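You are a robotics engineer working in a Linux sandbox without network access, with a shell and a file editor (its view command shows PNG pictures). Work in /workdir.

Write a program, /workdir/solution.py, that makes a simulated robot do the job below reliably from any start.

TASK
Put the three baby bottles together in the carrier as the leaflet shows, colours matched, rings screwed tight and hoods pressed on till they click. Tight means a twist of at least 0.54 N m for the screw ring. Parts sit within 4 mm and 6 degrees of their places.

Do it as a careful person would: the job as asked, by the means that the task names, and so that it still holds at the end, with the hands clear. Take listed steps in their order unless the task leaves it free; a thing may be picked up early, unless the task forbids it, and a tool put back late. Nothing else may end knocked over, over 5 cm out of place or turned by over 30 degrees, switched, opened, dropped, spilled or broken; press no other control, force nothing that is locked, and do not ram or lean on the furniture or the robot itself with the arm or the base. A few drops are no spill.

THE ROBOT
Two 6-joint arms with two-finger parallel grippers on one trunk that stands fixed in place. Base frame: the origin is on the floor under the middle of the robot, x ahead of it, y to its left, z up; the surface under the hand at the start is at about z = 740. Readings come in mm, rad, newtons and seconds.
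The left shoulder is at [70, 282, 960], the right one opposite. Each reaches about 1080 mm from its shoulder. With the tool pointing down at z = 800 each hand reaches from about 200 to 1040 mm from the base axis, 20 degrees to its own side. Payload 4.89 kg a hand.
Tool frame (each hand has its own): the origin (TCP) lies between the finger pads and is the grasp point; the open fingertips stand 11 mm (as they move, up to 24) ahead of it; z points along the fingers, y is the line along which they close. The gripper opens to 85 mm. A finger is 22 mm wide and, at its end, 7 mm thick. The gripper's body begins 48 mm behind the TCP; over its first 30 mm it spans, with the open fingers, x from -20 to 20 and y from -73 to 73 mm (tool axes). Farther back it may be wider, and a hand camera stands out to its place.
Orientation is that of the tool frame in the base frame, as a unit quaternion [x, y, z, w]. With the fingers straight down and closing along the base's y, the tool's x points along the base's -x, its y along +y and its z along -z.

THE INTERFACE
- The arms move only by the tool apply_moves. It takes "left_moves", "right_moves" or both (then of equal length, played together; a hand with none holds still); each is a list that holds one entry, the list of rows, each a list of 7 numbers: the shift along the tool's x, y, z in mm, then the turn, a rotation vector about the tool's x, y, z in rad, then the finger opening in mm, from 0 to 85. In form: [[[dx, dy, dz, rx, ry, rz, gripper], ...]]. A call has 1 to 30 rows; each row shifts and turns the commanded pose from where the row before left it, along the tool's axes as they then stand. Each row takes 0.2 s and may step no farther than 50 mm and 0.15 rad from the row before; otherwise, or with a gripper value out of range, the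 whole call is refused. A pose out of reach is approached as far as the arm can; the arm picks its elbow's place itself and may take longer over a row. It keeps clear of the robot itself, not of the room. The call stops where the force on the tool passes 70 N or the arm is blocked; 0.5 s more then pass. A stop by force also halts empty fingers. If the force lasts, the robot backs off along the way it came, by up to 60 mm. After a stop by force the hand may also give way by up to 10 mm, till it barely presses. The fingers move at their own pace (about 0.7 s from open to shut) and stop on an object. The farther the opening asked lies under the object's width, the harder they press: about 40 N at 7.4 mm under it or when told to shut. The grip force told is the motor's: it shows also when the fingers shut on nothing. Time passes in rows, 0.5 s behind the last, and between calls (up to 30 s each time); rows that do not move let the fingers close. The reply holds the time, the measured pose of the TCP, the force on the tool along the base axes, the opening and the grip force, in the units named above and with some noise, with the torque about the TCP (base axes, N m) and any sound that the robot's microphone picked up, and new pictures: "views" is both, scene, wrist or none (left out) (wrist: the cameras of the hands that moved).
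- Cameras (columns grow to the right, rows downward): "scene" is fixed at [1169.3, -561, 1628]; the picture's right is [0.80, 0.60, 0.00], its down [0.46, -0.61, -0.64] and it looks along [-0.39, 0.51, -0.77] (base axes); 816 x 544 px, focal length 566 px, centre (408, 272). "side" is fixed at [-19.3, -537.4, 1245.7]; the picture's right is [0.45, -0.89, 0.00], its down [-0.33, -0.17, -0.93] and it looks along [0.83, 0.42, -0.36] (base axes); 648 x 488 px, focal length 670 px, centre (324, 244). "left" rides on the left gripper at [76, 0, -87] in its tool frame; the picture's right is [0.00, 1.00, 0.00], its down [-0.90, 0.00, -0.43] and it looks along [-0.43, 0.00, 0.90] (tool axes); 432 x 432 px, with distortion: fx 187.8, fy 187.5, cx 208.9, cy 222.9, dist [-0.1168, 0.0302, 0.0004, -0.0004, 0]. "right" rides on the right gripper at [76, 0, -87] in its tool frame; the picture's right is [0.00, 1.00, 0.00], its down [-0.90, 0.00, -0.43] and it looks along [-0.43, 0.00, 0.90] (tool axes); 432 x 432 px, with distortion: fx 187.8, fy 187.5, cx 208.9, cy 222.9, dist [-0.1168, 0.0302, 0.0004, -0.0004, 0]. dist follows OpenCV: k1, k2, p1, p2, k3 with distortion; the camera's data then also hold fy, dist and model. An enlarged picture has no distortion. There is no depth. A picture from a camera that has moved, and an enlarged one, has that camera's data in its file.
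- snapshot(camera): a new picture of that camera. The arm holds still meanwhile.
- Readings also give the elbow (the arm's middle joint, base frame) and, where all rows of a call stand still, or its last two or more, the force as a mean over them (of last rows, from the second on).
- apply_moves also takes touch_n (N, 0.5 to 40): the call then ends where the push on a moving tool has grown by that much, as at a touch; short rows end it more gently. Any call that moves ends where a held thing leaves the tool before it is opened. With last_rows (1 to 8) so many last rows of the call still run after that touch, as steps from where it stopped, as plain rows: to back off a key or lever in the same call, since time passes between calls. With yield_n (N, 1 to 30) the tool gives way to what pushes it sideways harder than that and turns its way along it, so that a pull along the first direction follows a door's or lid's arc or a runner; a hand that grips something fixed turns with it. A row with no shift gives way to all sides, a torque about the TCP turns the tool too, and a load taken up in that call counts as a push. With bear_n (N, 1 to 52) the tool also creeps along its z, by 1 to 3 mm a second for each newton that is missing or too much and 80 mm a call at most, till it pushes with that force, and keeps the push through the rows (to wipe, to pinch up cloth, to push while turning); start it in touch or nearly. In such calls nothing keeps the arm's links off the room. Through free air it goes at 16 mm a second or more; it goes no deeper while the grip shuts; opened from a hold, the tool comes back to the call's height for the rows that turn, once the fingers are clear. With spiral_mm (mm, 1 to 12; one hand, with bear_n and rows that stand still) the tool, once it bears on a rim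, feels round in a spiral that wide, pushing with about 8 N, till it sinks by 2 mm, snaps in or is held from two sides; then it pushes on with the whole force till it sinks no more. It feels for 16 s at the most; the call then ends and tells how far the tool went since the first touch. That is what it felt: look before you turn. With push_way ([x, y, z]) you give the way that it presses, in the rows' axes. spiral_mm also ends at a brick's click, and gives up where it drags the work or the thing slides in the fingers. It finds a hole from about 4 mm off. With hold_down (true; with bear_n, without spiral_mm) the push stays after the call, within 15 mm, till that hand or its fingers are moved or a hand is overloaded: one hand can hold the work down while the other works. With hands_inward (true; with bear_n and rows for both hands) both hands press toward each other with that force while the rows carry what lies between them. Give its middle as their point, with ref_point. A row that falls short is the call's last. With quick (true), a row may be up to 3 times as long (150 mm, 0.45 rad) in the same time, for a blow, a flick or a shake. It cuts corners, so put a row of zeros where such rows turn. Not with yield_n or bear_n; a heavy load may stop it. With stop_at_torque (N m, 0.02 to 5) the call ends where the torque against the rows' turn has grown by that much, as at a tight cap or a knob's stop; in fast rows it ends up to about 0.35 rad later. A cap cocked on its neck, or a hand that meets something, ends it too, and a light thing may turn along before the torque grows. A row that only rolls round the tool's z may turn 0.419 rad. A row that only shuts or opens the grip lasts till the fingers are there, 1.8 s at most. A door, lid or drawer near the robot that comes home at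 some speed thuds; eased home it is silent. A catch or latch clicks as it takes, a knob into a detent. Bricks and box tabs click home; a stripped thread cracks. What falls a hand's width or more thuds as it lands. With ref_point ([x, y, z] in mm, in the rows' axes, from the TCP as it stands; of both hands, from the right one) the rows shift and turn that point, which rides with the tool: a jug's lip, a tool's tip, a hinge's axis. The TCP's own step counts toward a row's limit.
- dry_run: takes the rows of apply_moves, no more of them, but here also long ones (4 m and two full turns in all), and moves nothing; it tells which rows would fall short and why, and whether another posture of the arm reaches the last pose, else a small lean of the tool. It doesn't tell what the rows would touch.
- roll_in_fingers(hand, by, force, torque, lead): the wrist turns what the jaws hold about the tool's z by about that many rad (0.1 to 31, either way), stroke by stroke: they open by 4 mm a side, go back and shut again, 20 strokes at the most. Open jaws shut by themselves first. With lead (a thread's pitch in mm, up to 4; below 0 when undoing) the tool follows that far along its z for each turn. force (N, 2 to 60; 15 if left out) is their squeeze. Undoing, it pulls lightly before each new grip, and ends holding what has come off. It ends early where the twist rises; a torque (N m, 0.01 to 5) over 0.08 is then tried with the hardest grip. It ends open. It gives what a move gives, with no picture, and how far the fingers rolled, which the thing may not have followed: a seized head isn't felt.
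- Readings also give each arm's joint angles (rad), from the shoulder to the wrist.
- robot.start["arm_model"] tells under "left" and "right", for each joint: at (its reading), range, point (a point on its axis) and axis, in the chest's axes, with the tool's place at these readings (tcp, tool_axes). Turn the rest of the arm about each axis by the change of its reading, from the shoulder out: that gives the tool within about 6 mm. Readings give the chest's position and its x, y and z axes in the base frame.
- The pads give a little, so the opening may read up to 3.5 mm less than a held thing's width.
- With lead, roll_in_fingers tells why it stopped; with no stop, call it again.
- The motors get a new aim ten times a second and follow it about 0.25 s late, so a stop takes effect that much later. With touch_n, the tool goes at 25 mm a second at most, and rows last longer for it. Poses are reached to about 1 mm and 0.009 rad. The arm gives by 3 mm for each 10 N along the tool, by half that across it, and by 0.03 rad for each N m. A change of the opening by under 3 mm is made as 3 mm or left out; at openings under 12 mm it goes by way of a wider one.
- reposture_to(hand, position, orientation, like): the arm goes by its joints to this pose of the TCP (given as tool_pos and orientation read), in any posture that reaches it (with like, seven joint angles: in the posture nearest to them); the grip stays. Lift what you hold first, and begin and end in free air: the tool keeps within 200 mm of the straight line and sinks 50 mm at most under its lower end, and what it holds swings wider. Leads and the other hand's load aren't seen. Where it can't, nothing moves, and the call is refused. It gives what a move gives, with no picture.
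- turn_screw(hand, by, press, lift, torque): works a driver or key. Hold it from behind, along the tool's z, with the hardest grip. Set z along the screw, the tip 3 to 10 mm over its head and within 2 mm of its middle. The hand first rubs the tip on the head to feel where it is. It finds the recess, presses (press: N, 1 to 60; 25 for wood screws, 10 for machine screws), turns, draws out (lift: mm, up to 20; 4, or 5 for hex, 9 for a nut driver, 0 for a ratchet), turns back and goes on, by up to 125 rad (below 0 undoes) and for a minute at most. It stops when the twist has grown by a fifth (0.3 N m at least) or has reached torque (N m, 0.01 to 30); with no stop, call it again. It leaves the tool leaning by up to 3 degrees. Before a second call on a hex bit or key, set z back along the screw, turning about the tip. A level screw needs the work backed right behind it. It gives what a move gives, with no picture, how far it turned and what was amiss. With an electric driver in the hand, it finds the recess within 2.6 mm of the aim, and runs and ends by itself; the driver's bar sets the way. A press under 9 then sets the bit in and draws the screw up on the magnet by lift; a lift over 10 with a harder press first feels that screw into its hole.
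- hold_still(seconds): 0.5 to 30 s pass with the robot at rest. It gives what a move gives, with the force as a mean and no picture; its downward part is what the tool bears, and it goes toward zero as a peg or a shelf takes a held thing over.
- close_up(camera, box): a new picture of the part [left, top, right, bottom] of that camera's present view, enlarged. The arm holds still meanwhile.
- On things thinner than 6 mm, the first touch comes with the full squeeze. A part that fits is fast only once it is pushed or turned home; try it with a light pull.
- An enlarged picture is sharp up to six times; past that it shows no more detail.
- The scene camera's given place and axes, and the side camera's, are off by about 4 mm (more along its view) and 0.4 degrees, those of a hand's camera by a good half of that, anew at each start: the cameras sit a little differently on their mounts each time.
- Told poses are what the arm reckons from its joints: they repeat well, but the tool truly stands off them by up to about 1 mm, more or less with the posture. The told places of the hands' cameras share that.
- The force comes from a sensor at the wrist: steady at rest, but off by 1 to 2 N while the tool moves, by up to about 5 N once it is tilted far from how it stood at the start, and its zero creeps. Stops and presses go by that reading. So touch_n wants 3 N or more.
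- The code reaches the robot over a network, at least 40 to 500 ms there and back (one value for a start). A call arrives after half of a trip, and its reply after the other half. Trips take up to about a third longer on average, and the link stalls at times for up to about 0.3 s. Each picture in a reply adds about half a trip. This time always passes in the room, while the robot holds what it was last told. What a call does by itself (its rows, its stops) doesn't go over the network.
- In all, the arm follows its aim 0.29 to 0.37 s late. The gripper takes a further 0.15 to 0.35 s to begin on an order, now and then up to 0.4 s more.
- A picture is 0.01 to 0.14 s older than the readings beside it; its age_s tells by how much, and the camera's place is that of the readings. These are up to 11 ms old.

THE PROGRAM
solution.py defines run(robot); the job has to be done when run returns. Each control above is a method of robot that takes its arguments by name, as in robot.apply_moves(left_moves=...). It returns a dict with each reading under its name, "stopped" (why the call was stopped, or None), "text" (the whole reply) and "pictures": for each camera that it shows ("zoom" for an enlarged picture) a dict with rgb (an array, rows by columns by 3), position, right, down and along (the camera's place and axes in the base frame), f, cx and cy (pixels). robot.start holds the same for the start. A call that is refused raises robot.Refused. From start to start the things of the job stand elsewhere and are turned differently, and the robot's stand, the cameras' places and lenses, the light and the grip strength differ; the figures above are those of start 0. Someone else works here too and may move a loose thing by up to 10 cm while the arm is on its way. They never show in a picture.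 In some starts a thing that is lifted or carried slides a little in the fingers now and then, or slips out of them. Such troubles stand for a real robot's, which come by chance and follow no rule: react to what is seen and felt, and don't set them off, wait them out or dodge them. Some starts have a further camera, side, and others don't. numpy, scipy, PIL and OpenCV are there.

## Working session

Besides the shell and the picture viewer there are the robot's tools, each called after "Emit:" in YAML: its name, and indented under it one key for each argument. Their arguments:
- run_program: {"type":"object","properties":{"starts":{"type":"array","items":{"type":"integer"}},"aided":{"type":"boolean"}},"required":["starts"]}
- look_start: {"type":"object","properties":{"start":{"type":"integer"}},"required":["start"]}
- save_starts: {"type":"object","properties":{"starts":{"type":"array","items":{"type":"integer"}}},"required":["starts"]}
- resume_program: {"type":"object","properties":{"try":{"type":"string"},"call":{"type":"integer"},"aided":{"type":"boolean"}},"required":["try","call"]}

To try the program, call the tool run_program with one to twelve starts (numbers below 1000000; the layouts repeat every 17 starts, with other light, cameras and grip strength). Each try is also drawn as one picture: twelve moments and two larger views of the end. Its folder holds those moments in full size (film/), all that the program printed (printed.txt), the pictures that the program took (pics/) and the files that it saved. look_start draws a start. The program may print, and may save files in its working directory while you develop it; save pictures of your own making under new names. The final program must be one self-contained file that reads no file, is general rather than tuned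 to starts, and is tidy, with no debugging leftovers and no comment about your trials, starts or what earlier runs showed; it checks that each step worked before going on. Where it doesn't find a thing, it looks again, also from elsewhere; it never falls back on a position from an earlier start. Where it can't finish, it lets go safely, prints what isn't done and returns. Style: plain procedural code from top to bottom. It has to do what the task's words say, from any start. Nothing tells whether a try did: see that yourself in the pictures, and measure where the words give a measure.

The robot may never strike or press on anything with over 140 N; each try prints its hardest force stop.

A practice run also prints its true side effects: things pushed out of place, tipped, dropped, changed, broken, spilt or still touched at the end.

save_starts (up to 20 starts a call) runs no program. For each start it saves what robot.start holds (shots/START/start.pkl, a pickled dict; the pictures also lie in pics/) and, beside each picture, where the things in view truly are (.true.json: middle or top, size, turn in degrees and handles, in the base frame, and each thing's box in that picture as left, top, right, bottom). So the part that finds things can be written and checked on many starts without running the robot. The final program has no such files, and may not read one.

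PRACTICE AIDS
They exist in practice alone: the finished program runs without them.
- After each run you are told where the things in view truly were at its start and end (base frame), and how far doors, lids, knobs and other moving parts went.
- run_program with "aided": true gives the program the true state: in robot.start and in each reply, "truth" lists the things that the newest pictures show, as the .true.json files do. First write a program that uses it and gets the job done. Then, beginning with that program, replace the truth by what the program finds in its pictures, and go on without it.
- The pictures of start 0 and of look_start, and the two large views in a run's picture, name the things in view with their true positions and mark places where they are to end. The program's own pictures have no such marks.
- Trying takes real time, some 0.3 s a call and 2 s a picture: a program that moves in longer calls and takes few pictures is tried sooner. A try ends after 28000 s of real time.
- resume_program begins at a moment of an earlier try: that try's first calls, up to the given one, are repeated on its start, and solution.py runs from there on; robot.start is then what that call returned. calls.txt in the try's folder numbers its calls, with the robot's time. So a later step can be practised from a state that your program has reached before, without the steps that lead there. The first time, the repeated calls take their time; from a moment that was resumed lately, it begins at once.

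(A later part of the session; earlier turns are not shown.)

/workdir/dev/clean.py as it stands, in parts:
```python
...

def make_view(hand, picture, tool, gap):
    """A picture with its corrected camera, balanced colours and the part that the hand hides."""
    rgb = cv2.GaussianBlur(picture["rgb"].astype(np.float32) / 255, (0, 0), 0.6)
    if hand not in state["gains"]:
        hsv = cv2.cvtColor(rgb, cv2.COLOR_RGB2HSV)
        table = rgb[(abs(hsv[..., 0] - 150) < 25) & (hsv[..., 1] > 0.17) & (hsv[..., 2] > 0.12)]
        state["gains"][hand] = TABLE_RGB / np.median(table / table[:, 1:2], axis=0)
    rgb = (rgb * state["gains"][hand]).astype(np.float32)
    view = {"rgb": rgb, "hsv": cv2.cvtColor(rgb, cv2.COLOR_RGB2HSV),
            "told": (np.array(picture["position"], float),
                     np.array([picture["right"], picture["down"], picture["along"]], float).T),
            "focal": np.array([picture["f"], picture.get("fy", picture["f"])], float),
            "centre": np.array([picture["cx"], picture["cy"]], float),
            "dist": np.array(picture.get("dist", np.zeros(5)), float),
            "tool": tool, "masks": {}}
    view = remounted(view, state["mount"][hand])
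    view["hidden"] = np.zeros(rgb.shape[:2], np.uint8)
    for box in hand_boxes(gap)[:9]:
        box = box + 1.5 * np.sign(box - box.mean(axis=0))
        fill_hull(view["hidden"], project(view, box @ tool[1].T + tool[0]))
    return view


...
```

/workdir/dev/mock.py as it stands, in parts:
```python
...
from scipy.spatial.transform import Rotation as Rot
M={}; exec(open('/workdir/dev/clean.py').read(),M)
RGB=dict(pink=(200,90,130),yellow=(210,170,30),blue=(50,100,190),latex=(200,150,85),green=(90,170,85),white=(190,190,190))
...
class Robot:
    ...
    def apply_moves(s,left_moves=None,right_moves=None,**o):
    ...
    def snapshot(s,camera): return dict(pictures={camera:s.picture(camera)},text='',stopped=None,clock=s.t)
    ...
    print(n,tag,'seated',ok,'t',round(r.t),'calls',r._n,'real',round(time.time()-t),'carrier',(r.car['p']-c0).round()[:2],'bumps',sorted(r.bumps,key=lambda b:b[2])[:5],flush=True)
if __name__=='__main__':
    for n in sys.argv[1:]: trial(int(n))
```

```bash
cd /workdir && awk '/> fit_part right ring/{c++} c==1' runs/016_start1/log.txt | cut -c1-200 | sed 's/the commanded pose.*//' | head -30; cat dev/e6.py | head -40
```

```text
[259 343] > fit_part right ring pink
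[259 343] > close_on right pink-ring  -2.9 5
[260 346]    r 9  [ 721.  -454.5  820.6] F [ 0.   0.  -0.1] Tz 0.0 gap 62.3 0.0 
[262 346]     fit take_stock yellow-ring sup 0.65 [ 840.9 -485.   740. ] d [0.6 0.7 0.  0.  0.  0. ] err [117.9 -32.    0.5] tilt 0
[263 346]     fit take_stock yellow-hood sup 0.67 [ 713.8 -267.1  740. ] d [0.5 0.6 0.  0.  0.  0. ] err [-124.2  102.9    0. ] tilt 0
[264 346]     fit take_stock blue-hood sup 0.49 [ 742.9 -356.2  740. ] d [0.4 0.5 0.  0.  0.  0. ] err [-95.1  13.8   0. ] tilt 0
[265 346]     fit close_on pink-ring sup 1.00 [ 723. -454.  740.] d [-0.2  0.2  0.   0.   0.   0. ] err [-0.  -1.   0.5] tilt 0
[266 348]    r 3  [ 721.3 -454.1  811.5] F [-0.6 -0.5  0.2] Tz 0.01 gap 62.3 0.0 
[267 351]    r 10 {'touch_n': 5.0} [ 721.9 -454.3  766.9] F [ 0.1 -0.1  0.1] Tz 0.01 gap 62.3 0.0 
[268 351]     fit close_on pink-ring sup 0.95 [ 723.  -454.1  740. ] d [ 0.  -0.1  0.   0.   0.   0. ] err [ 0.  -1.1  0.5] tilt 0
[269 354]    r 3  [ 721.9 -454.4  767. ] F [ 0.1 -0.4  2.9] Tz 0.02 gap 48.1 40.9 
[270 354]     fit pick_up pink-ring sup 1.02 [ 723.1 -455.   740. ] d [ 0.1 -1.1  0.   0.   0.   0. ] err [ 0.1 -1.  -0.5] tilt 0
[271 361]    r 30  [811.3 -10.8 925. ] F [-0.2 -0.2  0. ] Tz -0.01 gap 48.1 41.0 
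[272 362]    r 4  [814.7   7.1 925.1] F [ 0.   0.  -0.2] Tz -0.01 gap 48.1 40.7 
[273 362]     fit check_load pink-ring sup 1.02 [815.7   7.1 898.1] d [-0.2 -0.   0.   0.   0.   0. ] err [-0.2 -0.9 -0.4] tilt 0
[274 362]     fit refit_bottle pink-bottle sup 1.00 [815.2   6.3 746. ] d [0.  0.3 0.  0.  0.  0. ] err [ 0.2 -0.7  0. ] tilt 0
[275 364]    r 3  [814.3   5.6 922.6] F [-0.1  0.3  0.2] Tz -0.01 gap 48.1 41.0 
[276 365]    r 3  [813.5   6.  923.2] F [0.  0.1 0.2] Tz 0.0 gap 48.1 40.8 
[277 368]    r 9 {'touch_n': 5.0} [813.7   6.5 878.2] F [0.4 0.6 0.5] Tz 0.0 gap 48.1 40.5 
[278 370]    r 11 {'touch_n': 5.0} [813.9   6.5 867.9] F [-0.1 -0.2  1.1] Tz 0.0 gap 48.1 41.4 stopped in row 11 (right hand): the force on the tool changed by as much as was asked; 
[279 373]    r 11 {'bear_n': 8} [815.2   8.2 867. ] F [ 0.8 -0.6  7.8] Tz 0.03 gap 48.1 40.6 
[280 376]    r 3  [815.    8.2 867.2] F [-0.1 -0.2  0.2] Tz -0.01 gap 61.9 0.0 
[281 377]    r 5  [814.9   8.1 925.7] F [-0.2 -0.2 -1. ] Tz 0.0 gap 61.9 0.2 
[282 377]     fit fit_part pink-ring sup 0.89 [816.9   6.7 840. ] d [1.7 0.5 0.  0.  0.  0. ] err [-0.1 -0.3 -0.5] tilt 0
def st():
    print('    ',[(t['name'].split()[-1],t['centre'],t['yaw'],t['tilt']) for t in things('',S['robot'].snapshot(camera='scene')) if abs(t['centre'][1]+60)<40 and t['name'].split()[-1] in('bottle','ring','carrier')])
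def run(robot):
    init(robot)
    h='right'; W=np.array([851,-61.5])
    grip(h,57)
    go(h,[*W,865],ori(-20))
    R=ori(-20,58); t=R[:,2]; c=np.array([*W,800.])-8*t
    go('left',c-150*t,R,gap=68)
    go('left',c-50*t,R)
    go('left',c,R,touch_n=8)
    zoom('left',[*W,800],70,'hold0')
    grip('left',40)
    zoom('side',[*W,850],120,'hold1')
    zoom('scene',[*W,850],150,'hold2')
    st()
    for i in range(12):
        z=pose(h)[0][2]
        go(h,[*W,z],ori(30),gap=57,turn=0.3 if 0 else 0.14)
        grip(h,45,n=1)
        r=note(robot.apply_moves(right_moves=[[[0,0,0.0333,0,0,0.07,45]]*25],stop_at_torque=0.3)); show(h,'turn'); show('left'); st()
        if r['stopped']: break
        grip(h,57,n=1)
    grip(h,35,n=1)
    for i in range(10):
        r=note(robot.apply_moves(right_moves=[[[0,0,0,0,0,0.02,35]]*2+[[0,0,0,0,0,0,35]]*3])); show(h,'creep %.1f'%np.degrees(np.arctan2(pose(h)[1][0,1],pose(h)[1][1,1]))); print(r['left_ft_torque'])
        st()
        if abs(r['right_ft_torque'][2])>0.9: break
```

```bash
cd /workdir && awk '/> tighten/{c++} c>=2 && c<=3' runs/016_start1/log.txt | grep -E "stop_at_torque|fit close_on blue-ring|TROUBLE" | cut -c1-170 | sed 's/the commanded pose.*//; s/{.stop_at_torque.: 0.2}//; s/(right hand): the torque grew by the amount asked//' | head -40; ls runs/009_start8 runs/010_start0 runs/011_start0; grep -n -A3 creep runs/009_start8/printed.txt runs/010_start0/printed.txt runs/011_start0/printed.txt | cut -c1-220 | head -40
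```

```text
[395 607]     fit close_on blue-ring sup 0.88 [ 806.6 -177.   837. ] d [ 0.2 -1.9  0.   0.   0.   0. ] err [-0.4 -1.   1.5] tilt 1
[398 611]     fit close_on blue-ring sup 0.81 [ 806.3 -177.1  837. ] d [-0.3 -0.1  0.   0.   0.   0. ] err [-0.7 -1.1  1.5] tilt 1
[400 615]    r 30  [ 806.  -176.7  863.5] F [-0.8  1.  -0.1] Tz -0.3 gap 47.7 40.5 stopped in row 2 (right hand): the torque grew by the amount ask
[405 622]    r 30  [ 806.3 -176.7  862.7] F [-0.7  0.7  0.7] Tz -0.34 gap 47.7 37.8 stopped in row 2 (right hand): the torque grew by the amount as
[410 629]    r 30  [ 807.1 -176.6  863. ] F [-0.6  0.7 -0.1] Tz -0.26 gap 47.7 38.2 stopped in row 2 (right hand): the torque grew by the amount as
[415 636]    r 30  [ 806.6 -177.   862.2] F [0.  1.4 0.4] Tz -0.23 gap 48.1 41.4 stopped in row 2 
[420 643]    r 30  [ 806.4 -176.7  862.6] F [0.3 1.3 0.1] Tz -0.31 gap 48.1 42.0 stopped in row 2 
[425 650]    r 30  [ 806.1 -177.3  862.9] F [0.4 1.3 0.9] Tz -0.27 gap 47.7 41.1 stopped in row 2 
[430 657]    r 30  [ 806.  -176.9  862.2] F [0.6 0.9 0.1] Tz -0.21 gap 48.1 42.3 stopped in row 2 
[435 664]    r 30  [ 806.1 -176.8  862.4] F [0.6 1.3 0.2] Tz -0.3 gap 48.1 41.8 stopped in row 2 ;
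[440 671]    r 30  [ 806.3 -177.4  862.7] F [-0.9  0.3  0.1] Tz -0.17 gap 48.1 41.5 stopped in row 2 (right hand): the torque grew by the amount as
[449 687] !!! TROUBLE the blue ring does not come tight
[458 702]     fit close_on blue-ring sup 0.89 [ 806.8 -177.2  837. ] d [ 0.7 -2.1  0.   0.   0.   0. ] err [-0.2 -1.2  1.5] tilt 1
[461 706]     fit close_on blue-ring sup 0.79 [ 806.4 -177.3  837. ] d [-0.4 -0.1  0.   0.   0.   0. ] err [-0.6 -1.3  1.5] tilt 1
[463 710]    r 30  [ 806.4 -176.5  862.5] F [0.2 1.  0.5] Tz -0.3 gap 48.1 40.1 stopped in row 2 ;
[468 717]    r 30  [ 806.2 -177.2  862.9] F [-0.7  0.4  0.4] Tz -0.15 gap 48.1 41.9 stopped in row 2 (right hand): the torque grew by the amount as
[473 724]    r 30  [ 806.2 -176.9  863.3] F [-0.2  0.7  0.4] Tz -0.22 gap 48.1 41.8 stopped in row 2 (right hand): the torque grew by the amount as
[478 731]    r 30  [ 806.6 -177.3  862.1] F [-0.1  0.8  0.6] Tz -0.28 gap 48.5 42.3 stopped in row 2 (right hand): the torque grew by the amount as
[483 738]    r 30  [ 806.6 -177.   862.3] F [0.2 0.4 0.1] Tz -0.08 gap 48.8 41.4 stopped in row 2 
[488 745]    r 30  [ 806.4 -176.9  862.4] F [-0.4  0.9 -0.1] Tz -0.17 gap 48.8 41.8 stopped in row 3 (right hand): the torque grew by the amount as
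[493 752]    r 30  [ 806.4 -176.8  862.6] F [0.4 0.3 0.3] Tz -0.2 gap 48.8 41.5 stopped in row 2 ;
[498 759]    r 30  [ 806.4 -176.9  862.9] F [0.  0.  0.7] Tz -0.17 gap 48.8 42.0 stopped in row 2 
[503 766]    r 30  [ 806.4 -177.1  861.9] F [-0.1  0.1  0. ] Tz -0.02 gap 48.8 41.8 stopped in row 2 (right hand): the torque grew by the amount as
[512 782] !!! TROUBLE the blue ring does not come tight
runs/009_start8:
calls.txt
film
film.png
pics
printed.txt
solution.py
xview.pkl
xview.png
xview_g.png
yview.pkl
yview.png
yview_g.png

runs/010_start0:
calls.txt
film
film.png
hold0.pkl
hold0.png
hold1.pkl
hold1.png
hold2.pkl
hold2.png
pics
printed.txt
solution.py

runs/011_start0:
calls.txt
film
film.png
h_held.pkl
h_held.png
h_over.pkl
h_over.png
h_set.pkl
h_set.png
h_set2.pkl
h_set2.png
pics
printed.txt
solution.py
runs/010_start0/printed.txt:81:[75] creep 73.6 t=325.2 right p=[851.2 -64.9 862.5] zt=[ 0.014  0.009 -1.   ] F=[1.2, 11.6, 1.7] T=[0.34, -0.12, -0.01] gap=47.2 gf=40.0 stop=None
runs/010_start0/printed.txt-82-[0.26, -0.13, 0.0]
runs/010_start0/printed.txt-83-     [('carrier', [851.0, -62.0, 757.0], -110.0, 0), ('bottle', [852.0, -65.0, 796.0], -98.0, 1), ('ring', [852.0, -66.0, 848.0], -59.0, 1)]
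runs/010_start0/printed.txt:84:[77] creep 75.8 t=328.1 right p=[851.3 -65.  862.4] zt=[ 0.016  0.011 -1.   ] F=[1.6, 11.2, 2.2] T=[0.27, -0.09, 0.04] gap=47.2 gf=39.8 stop=None
runs/010_start0/printed.txt-85-[0.23, -0.15, -0.12]
runs/010_start0/printed.txt-86-     [('carrier', [851.0, -62.0, 757.0], -110.0, 0), ('bottle', [852.0, -65.0, 797.0], -98.0, 2), ('ring', [851.0, -66.0, 848.0], -61.0, 2)]
runs/010_start0/printed.txt:87:[79] creep 78.3 t=331.1 right p=[851.3 -65.1 862.4] zt=[ 0.013  0.01  -1.   ] F=[1.6, 11.5, 2.5] T=[0.23, -0.07, 0.05] gap=47.2 gf=40.0 stop=None
runs/010_start0/printed.txt-88-[0.23, -0.14, -0.14]
runs/010_start0/printed.txt-89-     [('carrier', [851.0, -62.0, 757.0], -110.0, 0), ('bottle', [852.0, -65.0, 797.0], -98.0, 2), ('ring', [851.0, -66.0, 848.0], -64.0, 2)]
runs/010_start0/printed.txt:90:[81] creep 80.0 t=333.9 right p=[851.3 -65.1 862.4] zt=[ 0.015  0.011 -1.   ] F=[1.8, 11.5, 3.5] T=[0.16, -0.04, 0.3] gap=47.2 gf=40.0 stop=None
runs/010_start0/printed.txt-91-[0.3, -0.11, -0.41]
runs/010_start0/printed.txt-92-     [('carrier', [851.0, -62.0, 757.0], -110.0, 0), ('bottle', [852.0, -65.0, 796.0], -99.0, 2), ('ring', [851.0, -66.0, 848.0], -65.0, 2)]
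runs/010_start0/printed.txt:93:[83] creep 81.7 t=336.9 right p=[851.6 -64.9 862.3] zt=[ 0.011  0.009 -1.   ] F=[-0.3, 10.1, 2.4] T=[0.24, -0.29, 0.53] gap=47.2 gf=39.3 stop=None
runs/010_start0/printed.txt-94-[0.09, 0.24, -0.61]
runs/010_start0/printed.txt-95-     [('carrier', [851.0, -62.0, 757.0], -110.0, 0), ('bottle', [852.0, -65.0, 796.0], -99.0, 1), ('ring', [852.0, -66.0, 848.0], -67.0, 2)]
runs/010_start0/printed.txt:96:[85] creep 83.9 t=339.9 right p=[851.4 -65.  862.3] zt=[ 0.015  0.016 -1.   ] F=[-0.5, 9.3, 3.0] T=[0.5, 0.11, 0.78] gap=47.2 gf=40.0 stop=None
runs/010_start0/printed.txt-97-[-0.09, -0.16, -0.84]
runs/010_start0/printed.txt-98-     [('carrier', [851.0, -62.0, 757.0], -110.0, 0), ('bottle', [852.0, -65.0, 796.0], -99.0, 1), ('ring', [851.0, -66.0, 848.0], -69.0, 2)]
runs/010_start0/printed.txt:99:[87] creep 85.6 t=342.9 right p=[851.4 -65.1 862.3] zt=[ 0.015  0.019 -1.   ] F=[0.7, 9.9, 2.7] T=[0.62, -0.04, 0.95] gap=47.2 gf=39.2 stop=None
runs/010_start0/printed.txt-100-[-0.21, -0.07, -0.96]
runs/010_start0/printed.txt-101-     [('carrier', [851.0, -62.0, 757.0], -110.0, 0), ('bottle', [852.0, -65.0, 796.0], -100.0, 2), ('ring', [851.0, -66.0, 848.0], -71.0, 2)]
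```

```bash
cd /workdir && sed -n 1,80p runs/010_start0/printed.txt | grep -v "left p" | cut -c1-200 | sed 's/zt=\[[^]]*\]//; s/(.carrier.[^)]*),//' | tail -42; python3 - <<'E'
import pickle
m=pickle.load(open('runs/016_start1/meta.pkl','rb'))
for x in m:
    if x['n']>318 and x['truth']:
        r=[(t['name'],t['centre'],t['yaw'],t['tilt']) for t in x['truth'] if abs(t['centre'][1]+175)<15 and abs(t['centre'][0]-806)<15]
        print(x['n'],r)
        if x['n']>520: break
E
```

```text
[33] grip 57 t=196.4 right p=[850.6 -59.1 862.2]  F=[0.1, -0.5, -0.2] T=[0.08, -0.01, 0.0] gap=57.6 gf=0.0 stop=None
[34]  go [851.  -61.5 862.2] t=200.3 right p=[851.3 -70.2 862.4]  F=[-1.4, 6.8, 2.6] T=[0.18, 0.01, -0.06] gap=58.8 gf=4.1 stop=None
[35] grip 45 t=202.3 right p=[849.8 -67.2 864.3]  F=[-4.6, 12.1, 6.1] T=[0.42, 0.13, 0.04] gap=49.1 gf=19.0 stop=None
[36] turn t=209.0 right p=[852.3 -68.3 862.3]  F=[2.6, 11.5, 1.0] T=[0.27, -0.04, 0.01] gap=47.6 gf=18.2 stop=None
     [ ('bottle', [851.0, -65.0, 797.0], -100.0, 2), ('ring', [852.0, -67.0, 849.0], 65.0, 2)]
[38] grip 57 t=212.2 right p=[852.4 -67.2 862.6]  F=[-0.2, -0.2, -0.2] T=[0.03, -0.03, -0.01] gap=56.8 gf=0.0 stop=None
[39]  go [851.  -61.5 862.6] t=216.2 right p=[850.3 -68.1 860.1]  F=[0.3, 0.1, 0.1] T=[0.04, 0.03, -0.02] gap=56.8 gf=0.2 stop=None
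[40] grip 45 t=217.9 right p=[849.6 -65.  861.5]  F=[-1.9, 4.8, 1.8] T=[0.13, 0.04, -0.03] gap=48.8 gf=18.9 stop=None
[41] turn t=224.1 right p=[850.3 -62.7 860.7]  F=[1.5, 11.8, -0.3] T=[0.27, -0.06, 0.08] gap=48.8 gf=18.5 stop=None
     [ ('bottle', [851.0, -65.0, 797.0], -100.0, 2), ('ring', [851.0, -67.0, 849.0], 56.0, 2)]
[43] grip 57 t=227.4 right p=[850.5 -61.3 860.7]  F=[-0.3, -0.3, -0.9] T=[0.04, -0.04, -0.02] gap=58.0 gf=0.2 stop=None
[44]  go [851.  -61.5 860.7] t=231.4 right p=[850.6 -66.9 860. ]  F=[0.0, -0.2, 0.0] T=[0.02, -0.02, -0.02] gap=58.0 gf=0.1 stop=None
[45] grip 45 t=233.4 right p=[849.7 -65.3 861.3]  F=[-2.1, 5.0, 0.5] T=[0.12, -0.01, -0.04] gap=47.6 gf=18.3 stop=None
[46] turn t=239.5 right p=[850.3 -62.6 860.4]  F=[2.7, 11.7, -1.0] T=[0.28, 0.16, 0.08] gap=47.6 gf=18.7 stop=None
     [ ('bottle', [851.0, -65.0, 797.0], -99.0, 2), ('ring', [851.0, -67.0, 849.0], 5.0, 2)]
[48] grip 57 t=243.0 right p=[850.3 -60.9 860.4]  F=[-0.2, -0.1, -0.1] T=[0.02, -0.03, -0.01] gap=56.8 gf=0.0 stop=None
[49]  go [851.  -61.5 860.4] t=247.1 right p=[851.4 -68.  860.3]  F=[-0.3, 1.5, 0.4] T=[0.03, 0.02, -0.03] gap=57.2 gf=1.1 stop=None
[50] grip 45 t=249.0 right p=[850.  -65.2 861.9]  F=[-3.8, 7.5, 3.3] T=[0.2, 0.14, -0.02] gap=48.0 gf=18.1 stop=None
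[51] turn t=255.2 right p=[850.7 -63.1 861.2]  F=[-0.2, 14.1, 1.2] T=[0.12, 0.01, 0.05] gap=48.0 gf=18.3 stop=None
     [ ('bottle', [852.0, -65.0, 797.0], -99.0, 2), ('ring', [852.0, -67.0, 849.0], 1.0, 2)]
[53] grip 57 t=258.6 right p=[850.4 -61.5 861. ]  F=[-0.4, 0.1, -0.2] T=[-0.02, -0.07, -0.01] gap=57.2 gf=0.1 stop=None
[54]  go [851.  -61.5 861. ] t=262.5 right p=[851.1 -67.7 860.5]  F=[0.2, 0.8, -0.8] T=[0.03, 0.04, -0.02] gap=57.2 gf=0.4 stop=None
[55] grip 45 t=264.2 right p=[850.1 -65.2 862.4]  F=[-4.5, 7.0, 2.9] T=[0.3, 0.09, -0.01] gap=48.4 gf=18.8 stop=None
[56] turn t=270.5 right p=[850.8 -63.  861.6]  F=[0.3, 13.7, 1.8] T=[0.08, 0.21, 0.07] gap=48.4 gf=18.7 stop=None
     [ ('bottle', [852.0, -65.0, 797.0], -99.0, 2), ('ring', [852.0, -67.0, 848.0], -32.0, 2)]
[58] grip 57 t=274.4 right p=[851.  -59.7 861.7]  F=[-0.6, 0.5, -0.1] T=[-0.05, -0.09, -0.01] gap=57.6 gf=0.1 stop=None
[59]  go [851.  -61.5 861.7] t=278.4 right p=[851.4 -69.4 860.5]  F=[0.1, 2.9, -0.4] T=[-0.02, 0.0, -0.05] gap=58.0 gf=1.3 stop=None
[60] grip 45 t=280.3 right p=[849.4 -66.3 862.8]  F=[-4.5, 8.4, 5.3] T=[0.16, 0.12, 0.06] gap=47.6 gf=18.9 stop=None
[61] turn t=286.5 right p=[850.6 -63.3 861.9]  F=[1.5, 17.6, 2.6] T=[0.18, -0.01, 0.07] gap=47.6 gf=17.6 stop=None
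     [ ('bottle', [852.0, -65.0, 797.0], -99.0, 3), ('ring', [852.0, -68.0, 848.0], -56.0, 3)]
[63] grip 57 t=290.0 right p=[850.3 -61.4 861.6]  F=[-0.1, 0.4, -0.2] T=[-0.05, -0.02, -0.02] gap=56.8 gf=0.1 stop=None
[64]  go [851.  -61.5 861.6] t=294.0 right p=[852.  -68.7 861. ]  F=[-0.5, 2.7, 0.3] T=[0.07, -0.11, -0.05] gap=57.2 gf=1.1 stop=None
[65] grip 45 t=296.0 right p=[850.1 -65.9 862.8]  F=[-4.2, 8.2, 4.1] T=[0.3, 0.06, -0.02] gap=47.6 gf=18.2 stop=None
[66] turn t=302.1 right p=[851.1 -63.9 861.7]  F=[-1.1, 15.7, 2.4] T=[0.07, 0.19, 0.07] gap=47.6 gf=17.9 stop=None
     [ ('bottle', [852.0, -65.0, 797.0], -99.0, 3), ('ring', [852.0, -68.0, 848.0], -56.0, 3)]
[68] grip 57 t=305.7 right p=[851.  -61.7 861.6]  F=[-0.3, -0.1, -0.5] T=[0.02, -0.04, -0.01] gap=56.8 gf=0.1 stop=None
[69]  go [851.  -61.5 861.6] t=309.6 right p=[851.7 -68.8 860.6]  F=[0.0, 2.9, 0.5] T=[0.05, -0.04, -0.05] gap=57.2 gf=1.6 stop=None
[70] grip 45 t=311.6 right p=[850.5 -66.1 862.2]  F=[-3.9, 8.7, 4.0] T=[0.13, 0.04, 0.06] gap=47.6 gf=18.7 stop=None
[71] turn t=317.7 right p=[850.7 -64.1 861.4]  F=[0.9, 16.7, 0.5] T=[0.05, 0.24, 0.08] gap=47.6 gf=18.1 stop=None
     [ ('bottle', [852.0, -65.0, 797.0], -99.0, 3), ('ring', [852.0, -68.0, 848.0], -56.0, 3)]
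[73] grip 57 t=321.2 right p=[850.7 -62.  861.3]  F=[-0.5, 0.1, -0.5] T=[0.0, -0.07, 0.0] gap=56.8 gf=0.1 stop=None
[74] grip 35 t=323.1 right p=[851.8 -61.5 862.3]  F=[3.3, 1.2, 1.0] T=[0.11, -0.13, 0.02] gap=47.2 gf=39.4 stop=None
322 [('vent tube', [806.0, -174.0, 815.0], -80.0, 0), ('latex teat', [807.0, -175.0, 868.0], -131.0, 0), ('vented bottle', [806.0, -174.0, 796.0], -136.0, 0), ('screw ring', [806.0, -174.0, 851.0], -161.0, 0)]
325 [('vent tube', [806.0, -174.0, 815.0], -80.0, 0), ('latex teat', [807.0, -175.0, 868.0], -131.0, 0), ('vented bottle', [806.0, -174.0, 796.0], -136.0, 0), ('screw ring', [806.0, -174.0, 851.0], -161.0, 0)]
328 [('vent tube', [806.0, -174.0, 815.0], -80.0, 0), ('latex teat', [807.0, -175.0, 868.0], -131.0, 0), ('vented bottle', [806.0, -174.0, 796.0], -136.0, 0), ('screw ring', [806.0, -174.0, 851.0], -161.0, 0)]
332 [('vent tube', [807.0, -174.0, 815.0], -80.0, 0), ('latex teat', [807.0, -175.0, 868.0], -131.0, 0), ('vented bottle', [806.0, -174.0, 796.0], -136.0, 0), ('screw ring', [806.0, -174.0, 851.0], -161.0, 0)]
335 [('vent tube', [807.0, -174.0, 815.0], -80.0, 0), ('latex teat', [807.0, -175.0, 868.0], -131.0, 0), ('vented bottle', [806.0, -174.0, 796.0], -136.0, 0), ('screw ring', [806.0, -174.0, 851.0], -161.0, 0)]
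388 [('vent tube', [807.0, -174.0, 815.0], -81.0, 0), ('latex teat', [807.0, -175.0, 868.0], -133.0, 0), ('vented bottle', [806.0, -174.0, 796.0], -137.0, 0), ('screw ring', [806.0, -174.0, 845.0], 97.0, 0)]
391 [('vent tube', [807.0, -174.0, 815.0], -81.0, 0), ('latex teat', [807.0, -175.0, 868.0], -133.0, 0), ('vented bottle', [806.0, -174.0, 796.0], -137.0, 0), ('screw ring', [806.0, -174.0, 845.0], 97.0, 0)]
395 [('vent tube', [807.0, -175.0, 815.0], -81.0, 1), ('latex teat', [807.0, -177.0, 869.0], -133.0, 1), ('vented bottle', [807.0, -175.0, 796.0], -137.0, 1), ('screw ring', [807.0, -176.0, 846.0], 97.0, 1)]
398 [('vent tube', [807.0, -175.0, 815.0], -81.0, 1), ('latex teat', [807.0, -177.0, 869.0], -133.0, 1), ('vented bottle', [806.0, -175.0, 796.0], -137.0, 1), ('screw ring', [807.0, -176.0, 846.0], 97.0, 1)]
451 [('vent tube', [806.0, -173.0, 815.0], -83.0, 0), ('latex teat', [807.0, -174.0, 868.0], -134.0, 0), ('vented bottle', [806.0, -174.0, 796.0], -139.0, 0), ('screw ring', [806.0, -174.0, 845.0], 91.0, 0)]
454 [('vent tube', [806.0, -173.0, 815.0], -83.0, 0), ('latex teat', [807.0, -174.0, 868.0], -134.0, 0), ('vented bottle', [806.0, -174.0, 796.0], -139.0, 0), ('screw ring', [806.0, -174.0, 845.0], 91.0, 0)]
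458 [('vent tube', [807.0, -176.0, 815.0], -83.0, 1), ('latex teat', [807.0, -178.0, 869.0], -135.0, 1), ('vented bottle', [807.0, -175.0, 796.0], -139.0, 1), ('screw ring', [807.0, -176.0, 846.0], 91.0, 1)]
461 [('vent tube', [807.0, -176.0, 815.0], -83.0, 1), ('latex teat', [807.0, -178.0, 869.0], -135.0, 1), ('vented bottle', [807.0, -175.0, 796.0], -139.0, 1), ('screw ring', [807.0, -176.0, 846.0], 91.0, 1)]
514 [('vent tube', [806.0, -174.0, 815.0], -85.0, 0), ('latex teat', [806.0, -175.0, 868.0], -137.0, 0), ('vented bottle', [806.0, -175.0, 796.0], -142.0, 0), ('screw ring', [806.0, -175.0, 845.0], 83.0, 0)]
517 [('vent tube', [806.0, -174.0, 815.0], -85.0, 0), ('latex teat', [806.0, -175.0, 868.0], -137.0, 0), ('vented bottle', [806.0, -175.0, 796.0], -142.0, 0), ('screw ring', [806.0, -175.0, 845.0], 83.0, 0)]
521 [('vent tube', [806.0, -174.0, 815.0], -85.0, 0), ('latex teat', [806.0, -175.0, 868.0], -137.0, 0), ('vented bottle', [806.0, -175.0, 796.0], -142.0, 0), ('screw ring', [806.0, -175.0, 845.0], 83.0, 0)]
```

```bash
cd /workdir && cp solution.py dev/sol_016.py && cat > solution.py <<'E'
import numpy as np
from scipy.spatial.transform import Rotation as R
def run(robot):
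    def st(r):
        T=robot.snapshot(camera='right')['truth']
        q=R.from_quat(r['right_orientation']).as_matrix()
        print('%.1f'%np.degrees(np.arctan2(q[0,1],q[1,1])),r['right_tool_pos'][2],'F',r['right_force'],'T',r['right_ft_torque'][2],r['left_ft_torque'][2],[(t['name'].split()[-1][:3],t['centre'][2],t['yaw']) for t in T if abs(t['centre'][1]+175)<15 and abs(t['centre'][0]-806)<15 and t['name'].split()[-1] in('ring','bottle')],[l for l in r['text'].split('\n') if 'heard' in l])
    r=robot.apply_moves(right_moves=[[[0,0,0,0,0,0,37]]*2]); st(r)
    r=robot.apply_moves(right_moves=[[[0,0,0.03,0,0,0.05,37]]*8+[[0,0,0,0,0,0,37]]*3]); st(r)
    for i in range(24):
        r=robot.apply_moves(right_moves=[[[0,0,0.01,0,0,0.02,37]]*2+[[0,0,0,0,0,0,37]]*3]); st(r)
        if abs(r['right_ft_torque'][2])>1.0: break
E
sed -n 361,363p runs/016_start1/calls.txt; grep "^\[362 " runs/016_start1/log.txt
```

```text
361 554.1 s apply_moves
362 555.2 s apply_moves
363 557.0 s apply_moves
[362 554]    r 30 {'stop_at_torque': 0.2} [ 806.1 -174.3  861.8] F [0.1 0.  0. ] Tz -0.23 gap 48.8 42.0 stopped in row 14 (right hand): the torque grew by the amount asked; the commanded pose is now the measured one
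```

Emit:
resume_program:
  try: "016_start1"
  call: 361
  aided: true

```text
start 1: the program ran to its end; ended at 562 s after 8 calls; force stops 0; side effects: bp feeder is still touched; bp collar is still touched; picture: runs/017_start1/film.png
truly, at the start (base frame, mm): bottle carrier middle [830.0, -72.0, 757.0], turned -105.0 degrees; vented bottle middle [820.0, 219.0, 790.0], turned -90.0 degrees; vent tube middle [970.0, 302.0, 795.0], turned -63.0 degrees; latex teat middle [702.0, 281.0, 759.0], turned -97.0 degrees; vented bottle middle [842.0, 133.0, 790.0], turned -101.0 degrees; vent tube middle [1000.0, 244.0, 795.0], turned -63.0 degrees; latex teat middle [740.0, 203.0, 759.0], turned -82.0 degrees; vented bottle middle [833.0, 327.0, 790.0], turned -96.0 degrees; vent tube middle [1029.0, 186.0, 795.0], turned -63.0 degrees; latex teat middle [671.0, 23.0, 759.0], turned -122.0 degrees; screw ring middle [723.0, -453.0, 750.0], turned -112.0 degrees; bottle hood middle [838.0, -370.0, 763.0], turned -95.0 degrees; screw ring middle [714.0, -266.0, 750.0], turned -102.0 degrees; bottle hood middle [841.0, -485.0, 763.0], turned -81.0 degrees; screw ring middle [743.0, -355.0, 750.0], turned -104.0 degrees; bottle hood middle [906.0, -263.0, 763.0], turned -110.0 degrees
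truly, at the end (base frame, mm): bottle carrier middle [811.0, -83.0, 757.0], turned -93.0 degrees; vented bottle middle [817.0, 7.0, 796.0], turned -118.0 degrees; vent tube middle [807.0, -175.0, 815.0], turned -82.0 degrees; latex teat middle [807.0, -176.0, 869.0], turned -133.0 degrees; vented bottle middle [810.0, -84.0, 796.0], turned -125.0 degrees; vent tube middle [810.0, -84.0, 815.0], turned -65.0 degrees; latex teat middle [817.0, 7.0, 868.0], turned -141.0 degrees; vented bottle middle [806.0, -175.0, 796.0], turned -138.0 degrees; vent tube middle [817.0, 7.0, 815.0], turned -74.0 degrees; latex teat middle [810.0, -84.0, 868.0], turned -132.0 degrees; screw ring middle [817.0, 7.0, 851.0], turned -148.0 degrees; bottle hood middle [838.0, -370.0, 763.0], turned -95.0 degrees; screw ring middle [810.0, -84.0, 851.0], turned -161.0 degrees; bottle hood middle [841.0, -485.0, 763.0], turned -81.0 degrees; screw ring middle [806.0, -175.0, 845.0], turned 79.0 degrees; bottle hood middle [906.0, -263.0, 763.0], turned -110.0 degrees
-14.4 861.5 F [-0.2, 0.5, 0.0] T -0.26 -0.1 [('bot', 796.0, -136.0), ('rin', 846.0, 103.0)] []
6.5 861.3 F [-0.1, -1.0, 0.3] T 0.82 -1.13 [('bot', 796.0, -137.0), ('rin', 845.0, 82.0)] []
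9.1 861.3 F [-0.1, -0.3, 0.3] T 0.81 -1.09 [('bot', 796.0, -137.0), ('rin', 845.0, 80.0)] []
10.8 861.3 F [0.3, -0.9, 0.0] T 1.03 -1.3 [('bot', 796.0, -138.0), ('rin', 845.0, 79.0)] []
```

```bash
cd /workdir; grep -v "left p" runs/010_start0/printed.txt | cut -c1-210 | sed 's/zt=\[[^]]*\]//; s/(.carrier.[^)]*),//' | head -24; sed -n 1,60p runs/011_start0/printed.txt | grep -E "ring|teat|heard" | cut -c1-260 | head -12; python3 - <<'E'
import pickle,json
for s in (1,2,3,5):
    m=pickle.load(open(f'/workdir/runs/016_start{s}/meta.pkl','rb'))
    seen={}
    for x in m:
        for t in x['truth'] or []:
            if t['name']=='screw ring' and 830<t['centre'][2]<860: seen.setdefault(round(t['centre'][1]/30),[]).append((t['centre'][2],t['yaw']))
    print(s,[list(dict.fromkeys(v))[-5:] for v in seen.values()])
j=json.load(open('/workdir/shots/0/pics/000_scene.true.json')); print(j.keys(), j['things'][0], j['things'][-1])
E
```

```text
[2] grip 57 t=117.9 right p=[850.6 -61.  865.9]  F=[-0.2, 0.8, -0.1] T=[-0.11, -0.03, 0.0] gap=57.6 gf=0.2 stop=None
[3]  go [851.  -61.5 865. ] t=119.5 right p=[851.2 -61.6 859.8]  F=[-1.1, 0.1, 0.1] T=[0.0, -0.14, -0.01] gap=57.6 gf=0.1 stop=None
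     [ ('bottle', [852.0, -60.0, 796.0], -101.0, 0), ('ring', [852.0, -60.0, 851.0], -82.0, 0)]
[14]  go [851.  -61.5 859.9] t=137.5 right p=[850.8 -61.9 859.9]  F=[-0.3, 0.1, 0.1] T=[-0.01, -0.04, -0.01] gap=57.6 gf=0.0 stop=None
[15] grip 45 t=139.2 right p=[850.7 -61.6 860.1]  F=[-0.6, 1.0, -0.2] T=[-0.04, -0.06, -0.01] gap=48.4 gf=18.5 stop=None
[16] turn t=145.4 right p=[851.3 -59.5 859.1]  F=[1.4, 5.6, 0.0] T=[0.12, -0.11, 0.05] gap=48.4 gf=18.3 stop=None
     [ ('bottle', [852.0, -62.0, 796.0], -101.0, 0), ('ring', [852.0, -62.0, 850.0], 178.0, 0)]
[18] grip 57 t=148.7 right p=[851.5 -59.  859.1]  F=[-0.6, 0.6, -0.1] T=[-0.09, -0.08, -0.01] gap=57.6 gf=0.1 stop=None
[19]  go [851.  -61.5 859.1] t=152.6 right p=[849.9 -64.2 860.3]  F=[-0.7, 0.0, -0.4] T=[-0.01, -0.09, -0.02] gap=57.6 gf=0.1 stop=None
[20] grip 45 t=154.4 right p=[849.2 -62.5 861. ]  F=[-3.5, 2.5, 1.2] T=[0.15, 0.07, 0.01] gap=48.8 gf=18.7 stop=None
[21] turn t=160.8 right p=[850.4 -60.  860.4]  F=[1.3, 11.7, -0.8] T=[0.38, -0.27, 0.0] gap=48.8 gf=17.9 stop=None
     [ ('bottle', [851.0, -63.0, 796.0], -101.0, 1), ('ring', [852.0, -64.0, 849.0], 78.0, 1)]
[23] grip 57 t=164.6 right p=[850.7 -57.7 860.1]  F=[0.2, -0.4, -0.9] T=[0.07, 0.02, 0.0] gap=57.2 gf=0.0 stop=None
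[24]  go [851.  -61.5 860.1] t=168.5 right p=[849.9 -68.1 860.2]  F=[-0.5, 2.8, -1.2] T=[-0.02, -0.07, -0.06] gap=57.2 gf=0.5 stop=None
[25] grip 45 t=170.2 right p=[848.2 -64.7 862.3]  F=[-5.5, 6.4, 2.6] T=[0.21, 0.23, -0.01] gap=47.6 gf=18.0 stop=None
[26] turn t=177.2 right p=[850.3 -61.3 861.4]  F=[2.2, 16.3, 0.3] T=[0.38, -0.11, 0.08] gap=47.6 gf=17.9 stop=None
     [ ('bottle', [852.0, -65.0, 797.0], -101.0, 2), ('ring', [852.0, -67.0, 850.0], 64.0, 2)]
[28] grip 57 t=180.5 right p=[850.1 -59.5 861.4]  F=[-0.5, -0.4, -0.4] T=[0.06, -0.08, -0.01] gap=57.6 gf=0.1 stop=None
[29]  go [851.  -61.5 861.4] t=184.4 right p=[851.3 -69.4 861.1]  F=[-0.2, 3.7, 0.8] T=[-0.01, -0.01, -0.04] gap=58.0 gf=0.9 stop=None
[30] grip 45 t=186.2 right p=[849.4 -66.4 863.1]  F=[-5.5, 9.3, 4.3] T=[0.35, 0.03, 0.06] gap=47.6 gf=18.5 stop=None
[31] turn t=192.4 right p=[850.5 -63.2 862.5]  F=[1.5, 19.5, 1.3] T=[0.24, 0.0, 0.1] gap=47.6 gf=18.0 stop=None
     [ ('bottle', [852.0, -65.0, 797.0], -100.0, 3), ('ring', [852.0, -68.0, 850.0], 64.0, 3)]
[33] grip 57 t=196.4 right p=[850.6 -59.1 862.2]  F=[0.1, -0.5, -0.2] T=[0.08, -0.01, 0.0] gap=57.6 gf=0.0 stop=None
[34]  go [851.  -61.5 862.2] t=200.3 right p=[851.3 -70.2 862.4]  F=[-1.4, 6.8, 2.6] T=[0.18, 0.01, -0.06] gap=58.8 gf=4.1 stop=None
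     [('carrier', [851.0, -61.0, 757.0], -110.0, 0, [740.0, 774.0]), ('tube', [852.0, -60.0, 815.0], -88.0, 0, [771.0, 859.0]), ('bottle', [852.0, -60.0, 796.0], -97.0, 0, [746.0, 846.0]), ('teat', [852.0, -60.0, 868.0], -86.0, 0, [849.0, 888.0]), ('ring', [85
     [('carrier', [851.0, -61.0, 757.0], -110.0, 0, [740.0, 774.0]), ('tube', [852.0, -60.0, 815.0], -87.0, 0, [771.0, 859.0]), ('bottle', [852.0, -60.0, 796.0], -97.0, 0, [746.0, 846.0]), ('teat', [852.0, -60.0, 868.0], -86.0, 0, [849.0, 888.0]), ('ring', [85
     [('carrier', [851.0, -61.0, 757.0], -110.0, 0, [740.0, 774.0]), ('tube', [852.0, -60.0, 815.0], -87.0, 0, [771.0, 859.0]), ('bottle', [852.0, -60.0, 796.0], -97.0, 0, [746.0, 846.0]), ('teat', [852.0, -60.0, 868.0], -86.0, 0, [849.0, 888.0]), ('ring', [85
     [('carrier', [851.0, -61.0, 757.0], -110.0, 0, [740.0, 774.0]), ('tube', [852.0, -60.0, 815.0], -87.0, 0, [771.0, 859.0]), ('bottle', [852.0, -60.0, 796.0], -97.0, 0, [746.0, 846.0]), ('teat', [852.0, -60.0, 868.0], -86.0, 0, [849.0, 888.0]), ('ring', [85
     ['heard: snap']
     [('carrier', [851.0, -61.0, 757.0], -110.0, 0, [740.0, 774.0]), ('tube', [853.0, -60.0, 815.0], -87.0, 0, [771.0, 859.0]), ('bottle', [852.0, -60.0, 796.0], -97.0, 0, [746.0, 846.0]), ('teat', [853.0, -60.0, 868.0], -86.0, 0, [849.0, 888.0]), ('ring', [85
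     [('carrier', [851.0, -61.0, 757.0], -110.0, 0, [740.0, 774.0]), ('tube', [853.0, -60.0, 815.0], -87.0, 0, [771.0, 859.0]), ('bottle', [853.0, -60.0, 796.0], -97.0, 0, [746.0, 846.0]), ('teat', [854.0, -59.0, 868.0], -86.0, 0, [849.0, 888.0]), ('ring', [85
     [('carrier', [851.0, -61.0, 757.0], -110.0, 0, [740.0, 774.0]), ('tube', [853.0, -60.0, 815.0], -87.0, 0, [771.0, 859.0]), ('bottle', [853.0, -60.0, 796.0], -97.0, 0, [746.0, 846.0]), ('teat', [854.0, -60.0, 868.0], -85.0, 0, [849.0, 888.0]), ('ring', [85
     [('carrier', [851.0, -61.0, 757.0], -110.0, 0, [740.0, 774.0]), ('tube', [854.0, -60.0, 815.0], -87.0, 1, [771.0, 859.0]), ('bottle', [854.0, -60.0, 796.0], -97.0, 1, [745.0, 846.0]), ('teat', [855.0, -60.0, 868.0], -85.0, 1, [849.0, 888.0]), ('ring', [85
     [('carrier', [851.0, -61.0, 757.0], -110.0, 0, [740.0, 774.0]), ('tube', [854.0, -60.0, 815.0], -87.0, 0, [771.0, 859.0]), ('bottle', [853.0, -60.0, 796.0], -96.0, 0, [745.0, 846.0]), ('teat', [854.0, -60.0, 868.0], -85.0, 0, [849.0, 888.0]), ('ring', [85
     [('carrier', [829.0, -18.0, 778.0], -105.0, 40, [738.0, 818.0]), ('tube', [783.0, -8.0, 818.0], -87.0, 50, [773.0, 864.0]), ('bottle', [798.0, -11.0, 807.0], -94.0, 50, [751.0, 863.0]), ('teat', [743.0, 1.0, 853.0], -88.0, 50, [823.0, 883.0]), ('ring', [7
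     [('carrier', [848.0, -23.0, 757.0], -105.0, 0, [740.0, 774.0]), ('tube', [847.0, -23.0, 815.0], -89.0, 0, [771.0, 859.0]), ('bottle', [848.0, -24.0, 796.0], -89.0, 0, [746.0, 846.0]), ('teat', [848.0, -24.0, 868.0], -83.0, 0, [849.0, 888.0]), ('ring', [84
1 [[(851.0, -148.0), (845.0, 103.0), (846.0, 103.0), (845.0, 92.0)], [(851.0, -162.0), (845.0, 96.0), (845.0, 95.0), (845.0, 85.0), (845.0, 75.0)], [(845.0, 97.0), (846.0, 97.0), (845.0, 91.0), (846.0, 91.0), (845.0, 83.0)]]
2 [[(845.0, 102.0), (845.0, 101.0), (846.0, 101.0), (845.0, 90.0), (845.0, 89.0)], [(845.0, 114.0), (846.0, 113.0), (845.0, 107.0), (845.0, 106.0), (845.0, 101.0)], [(851.0, -148.0), (845.0, 111.0), (845.0, 98.0), (846.0, 98.0), (845.0, 92.0)]]
3 [[(851.0, -108.0), (845.0, 149.0), (845.0, 136.0)], [(851.0, -116.0), (846.0, 145.0), (845.0, 133.0), (845.0, 134.0), (845.0, 128.0)], [(851.0, -158.0), (845.0, 101.0), (845.0, 87.0), (845.0, 79.0)]]
5 [[(851.0, -156.0), (845.0, 100.0), (846.0, 100.0), (845.0, 89.0)], [(846.0, 91.0), (846.0, 90.0), (845.0, 80.0), (846.0, 80.0), (845.0, 72.0)], [(845.0, 146.0), (846.0, 146.0), (845.0, 133.0), (846.0, 133.0), (845.0, 126.0)]]
dict_keys(['time_s', 'things']) {'name': 'bottle carrier', 'centre': [850.0, -61.0, 757.0], 'size': [270.0, 84.0, 34.0], 'yaw': -110.0, 'tilt': 0, 'foot_top_z': [740.0, 774.0], 'box': [359, 279, 507, 386]} {'name': 'bottle hood', 'centre': [883.0, -272.0, 763.0], 'size': [49.0, 49.0, 46.0], 'yaw': -64.0, 'tilt': 0, 'foot_top_z': [740.0, 786.0], 'box': [360, 408, 391, 444]}
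```

```bash
cd /workdir && grep -n -E "hood" runs/016_start2/log.txt | grep -v take_stock | cut -c1-200 | head -12; ls runs/016_start2/pics | grep -E "^0(8[4-9]|9[0-9])" | grep png | tr '\n' ' '; cat dev/mk.py
```

```text
76:[78 58] > set_aside blue-hood [[ 903.   -76.3  740.     0.     0.    -1.8]
79:[78 58] > close_on right blue-hood  20.3 0
86:[86 63]     fit close_on blue-hood sup 1.00 [ 785.8 -152.   740. ] d [ 0.5 -0.3  0.   0.   0.   0. ] err [-0.2  0.   0. ] tilt 0
89:[89 69]     fit close_on blue-hood sup 0.88 [ 785.5 -152.1  740. ] d [-0.3 -0.2  0.   0.   0.   0. ] err [-0.5 -0.1  0. ] tilt 0
91:[91 72]     fit pick_up blue-hood sup 0.67 [ 786.  -153.3  740. ] d [ 0.2 -1.3  0.   0.   0.   0. ] err [ 0.  -1.3  0. ] tilt 0
94:[93 77]     fit check_load blue-hood sup 0.54 [ 684.1 -323.5  765. ] d [0.  0.4 0.  0.  0.  0. ] err [-0.  -1.5 -0. ] tilt 0
95:[93 77]     fit check_load blue-hood sup 0.71 [ 687.4 -321.8  756.6] d [ 3.3  2.1 -8.4 -5.4  0.8  0. ] err [ 3.6  2.3 -8.5] tilt 0
084_zoom.png 085_zoom.png 088_right.png 089_zoom.png 090_zoom.png 091_zoom.png 092_zoom.png 093_zoom.png 094_zoom.png 098_zoom.png import sys,cv2,numpy as np
d=sys.argv[1]; names=sys.argv[2:]; cols=3 if len(names)!=4 else 2; H=400
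ims=[]
for n in names:
    im=cv2.imread(f'{d}/{n}.png'); h,w=im.shape[:2]; k=min(H/h,500/w); im=cv2.resize(im,None,fx=k,fy=k,interpolation=cv2.INTER_AREA)
    c=np.zeros((H,500,3),np.uint8); c[:im.shape[0],:im.shape[1]]=im; cv2.putText(c,n[-24:],(4,16),0,.55,(0,255,255),1); ims.append(c)
cols=min(cols,len(ims))
while len(ims)%cols: ims.append(ims[0]*0)
cv2.imwrite('/workdir/dev/a.png',np.vstack([np.hstack(ims[i:i+cols]) for i in range(0,len(ims),cols)]))
```

```bash
cd /workdir && cat > dev/ov.py <<'E'
"""Overlay logged fits on a run's pictures: ov.py RUN n n ..."""
import sys,pickle,glob,cv2,numpy as np
M={}; exec(open('/workdir/dev/clean.py').read(),M)
def load(run,n,meta=None):
    meta=meta or pickle.load(open(f'/workdir/runs/{run}/meta.pkl','rb')); m=[x for x in meta if x['n']==n][-1]
    f=[p for p in glob.glob(f'/workdir/runs/{run}/pics/{n:03d}_*.png')][0]
    rgb=cv2.imread(f)[...,::-1].copy()
    M['state'].update(gains={m['hand']:m['gains']},mount={m['hand']:m['mount']})
    return m,rgb,M['make_view'](m['hand'],dict(m['cam'],rgb=rgb),m['tool'],m['gap'])
def sheet(ims,H=330,cols=4):
    ims=[cv2.resize(i,(H,H),interpolation=cv2.INTER_AREA) for i in ims]; cols=min(cols,len(ims))
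    while len(ims)%cols: ims.append(ims[0]*0)
    cv2.imwrite('/workdir/dev/a.png',np.vstack([np.hstack(ims[i:i+cols]) for i in range(0,len(ims),cols)])[...,::-1])
def draw(im,v,kind,p,c=(255,255,255)):
    pts=M['outline'](v,kind,p)[0]
    for q in M['project'](v,M['placed'](pts,p)): cv2.circle(im,tuple(np.round(np.clip(q,-999,999)).astype(int).tolist()),1,c,-1)
if __name__=='__main__':
    ims=[]
    for a in sys.argv[1:]:
        if not a.isdigit(): run=a; meta=pickle.load(open(f'/workdir/runs/{run}/meta.pkl','rb')); continue
        m,im,v=load(run,int(a),meta)
        for c in cv2.findContours(v['hidden'],cv2.RETR_LIST,cv2.CHAIN_APPROX_NONE)[0]: cv2.drawContours(im,[c],-1,(255,0,0),1)
        for i,(k,col,g,d,p,s) in enumerate(m['fits']): draw(im,v,k,p,[(255,255,255),(0,255,255),(255,0,255)][i%3])
        cv2.putText(im,a+' '+' '.join(f'{f[0][:2]}{f[5]:.2f}' for f in m['fits']),(4,18),0,.6,(255,255,0),2); ims.append(im)
    sheet(ims,H=420 if len(ims)<4 else 330)
E
python3 dev/ov.py 016_start2 89 91 93
```

```text
(no output)
```

View /workdir/dev/a.png

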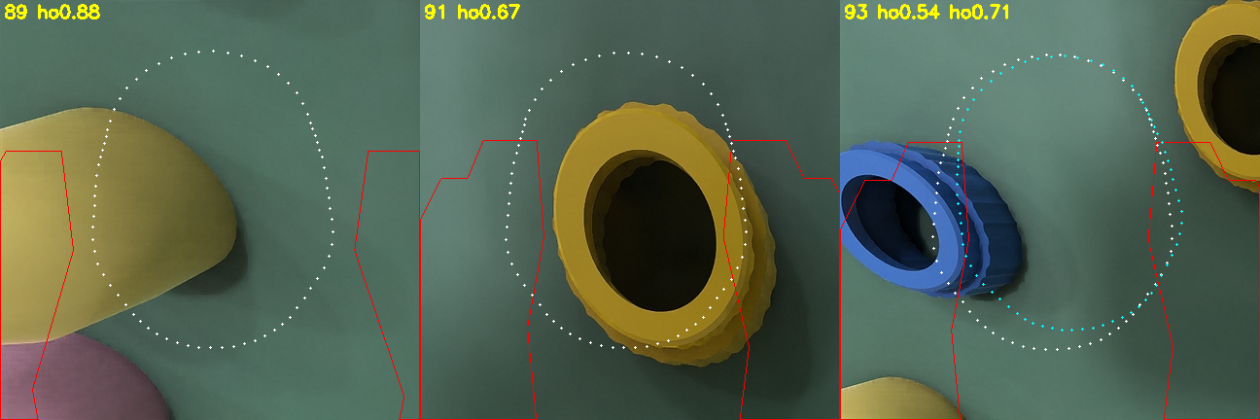

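```bash
cd /workdir && ls runs/016_start2/pics | grep png | wc -l; ls runs/016_start2/pics | grep png | head -12 | tr '\n' ' '; python3 -c "
import pickle; m=pickle.load(open('runs/016_start2/meta.pkl','rb')); print(len(m),[x['n'] for x in m[:10]])"; ls runs/016_start2/pics | grep png | tail -3
```

```text
216
000_left.png 000_right.png 000_scene.png 000_side.png 002_left.png 003_zoom.png 004_zoom.png 005_zoom.png 006_zoom.png 007_zoom.png 008_zoom.png 009_zoom.png 212 [3, 4, 5, 6, 7, 8, 9, 10, 11, 12]
918_zoom.png
923_zoom.png
926_zoom.png
```

```bash
cd /workdir && python3 - <<'E'
s=open('dev/ov.py').read()
s=s.replace("""m=[x for x in meta if x['n']==n][-1]
    f=[p for p in glob.glob(f'/workdir/runs/{run}/pics/{n:03d}_*.png')][0]""","""k=[i for i,x in enumerate(meta) if x['n']==n][-1]; m=meta[k]
    F=sorted(glob.glob(f'/workdir/runs/{run}/pics/*.png'),key=lambda p:int(p.split('/')[-1].split('_')[0])); f=F[len(F)-len(meta)+k]""")
open('dev/ov.py','w').write(s)
E
python3 dev/ov.py 016_start2 89 91 93
```

```text
(no output)
```

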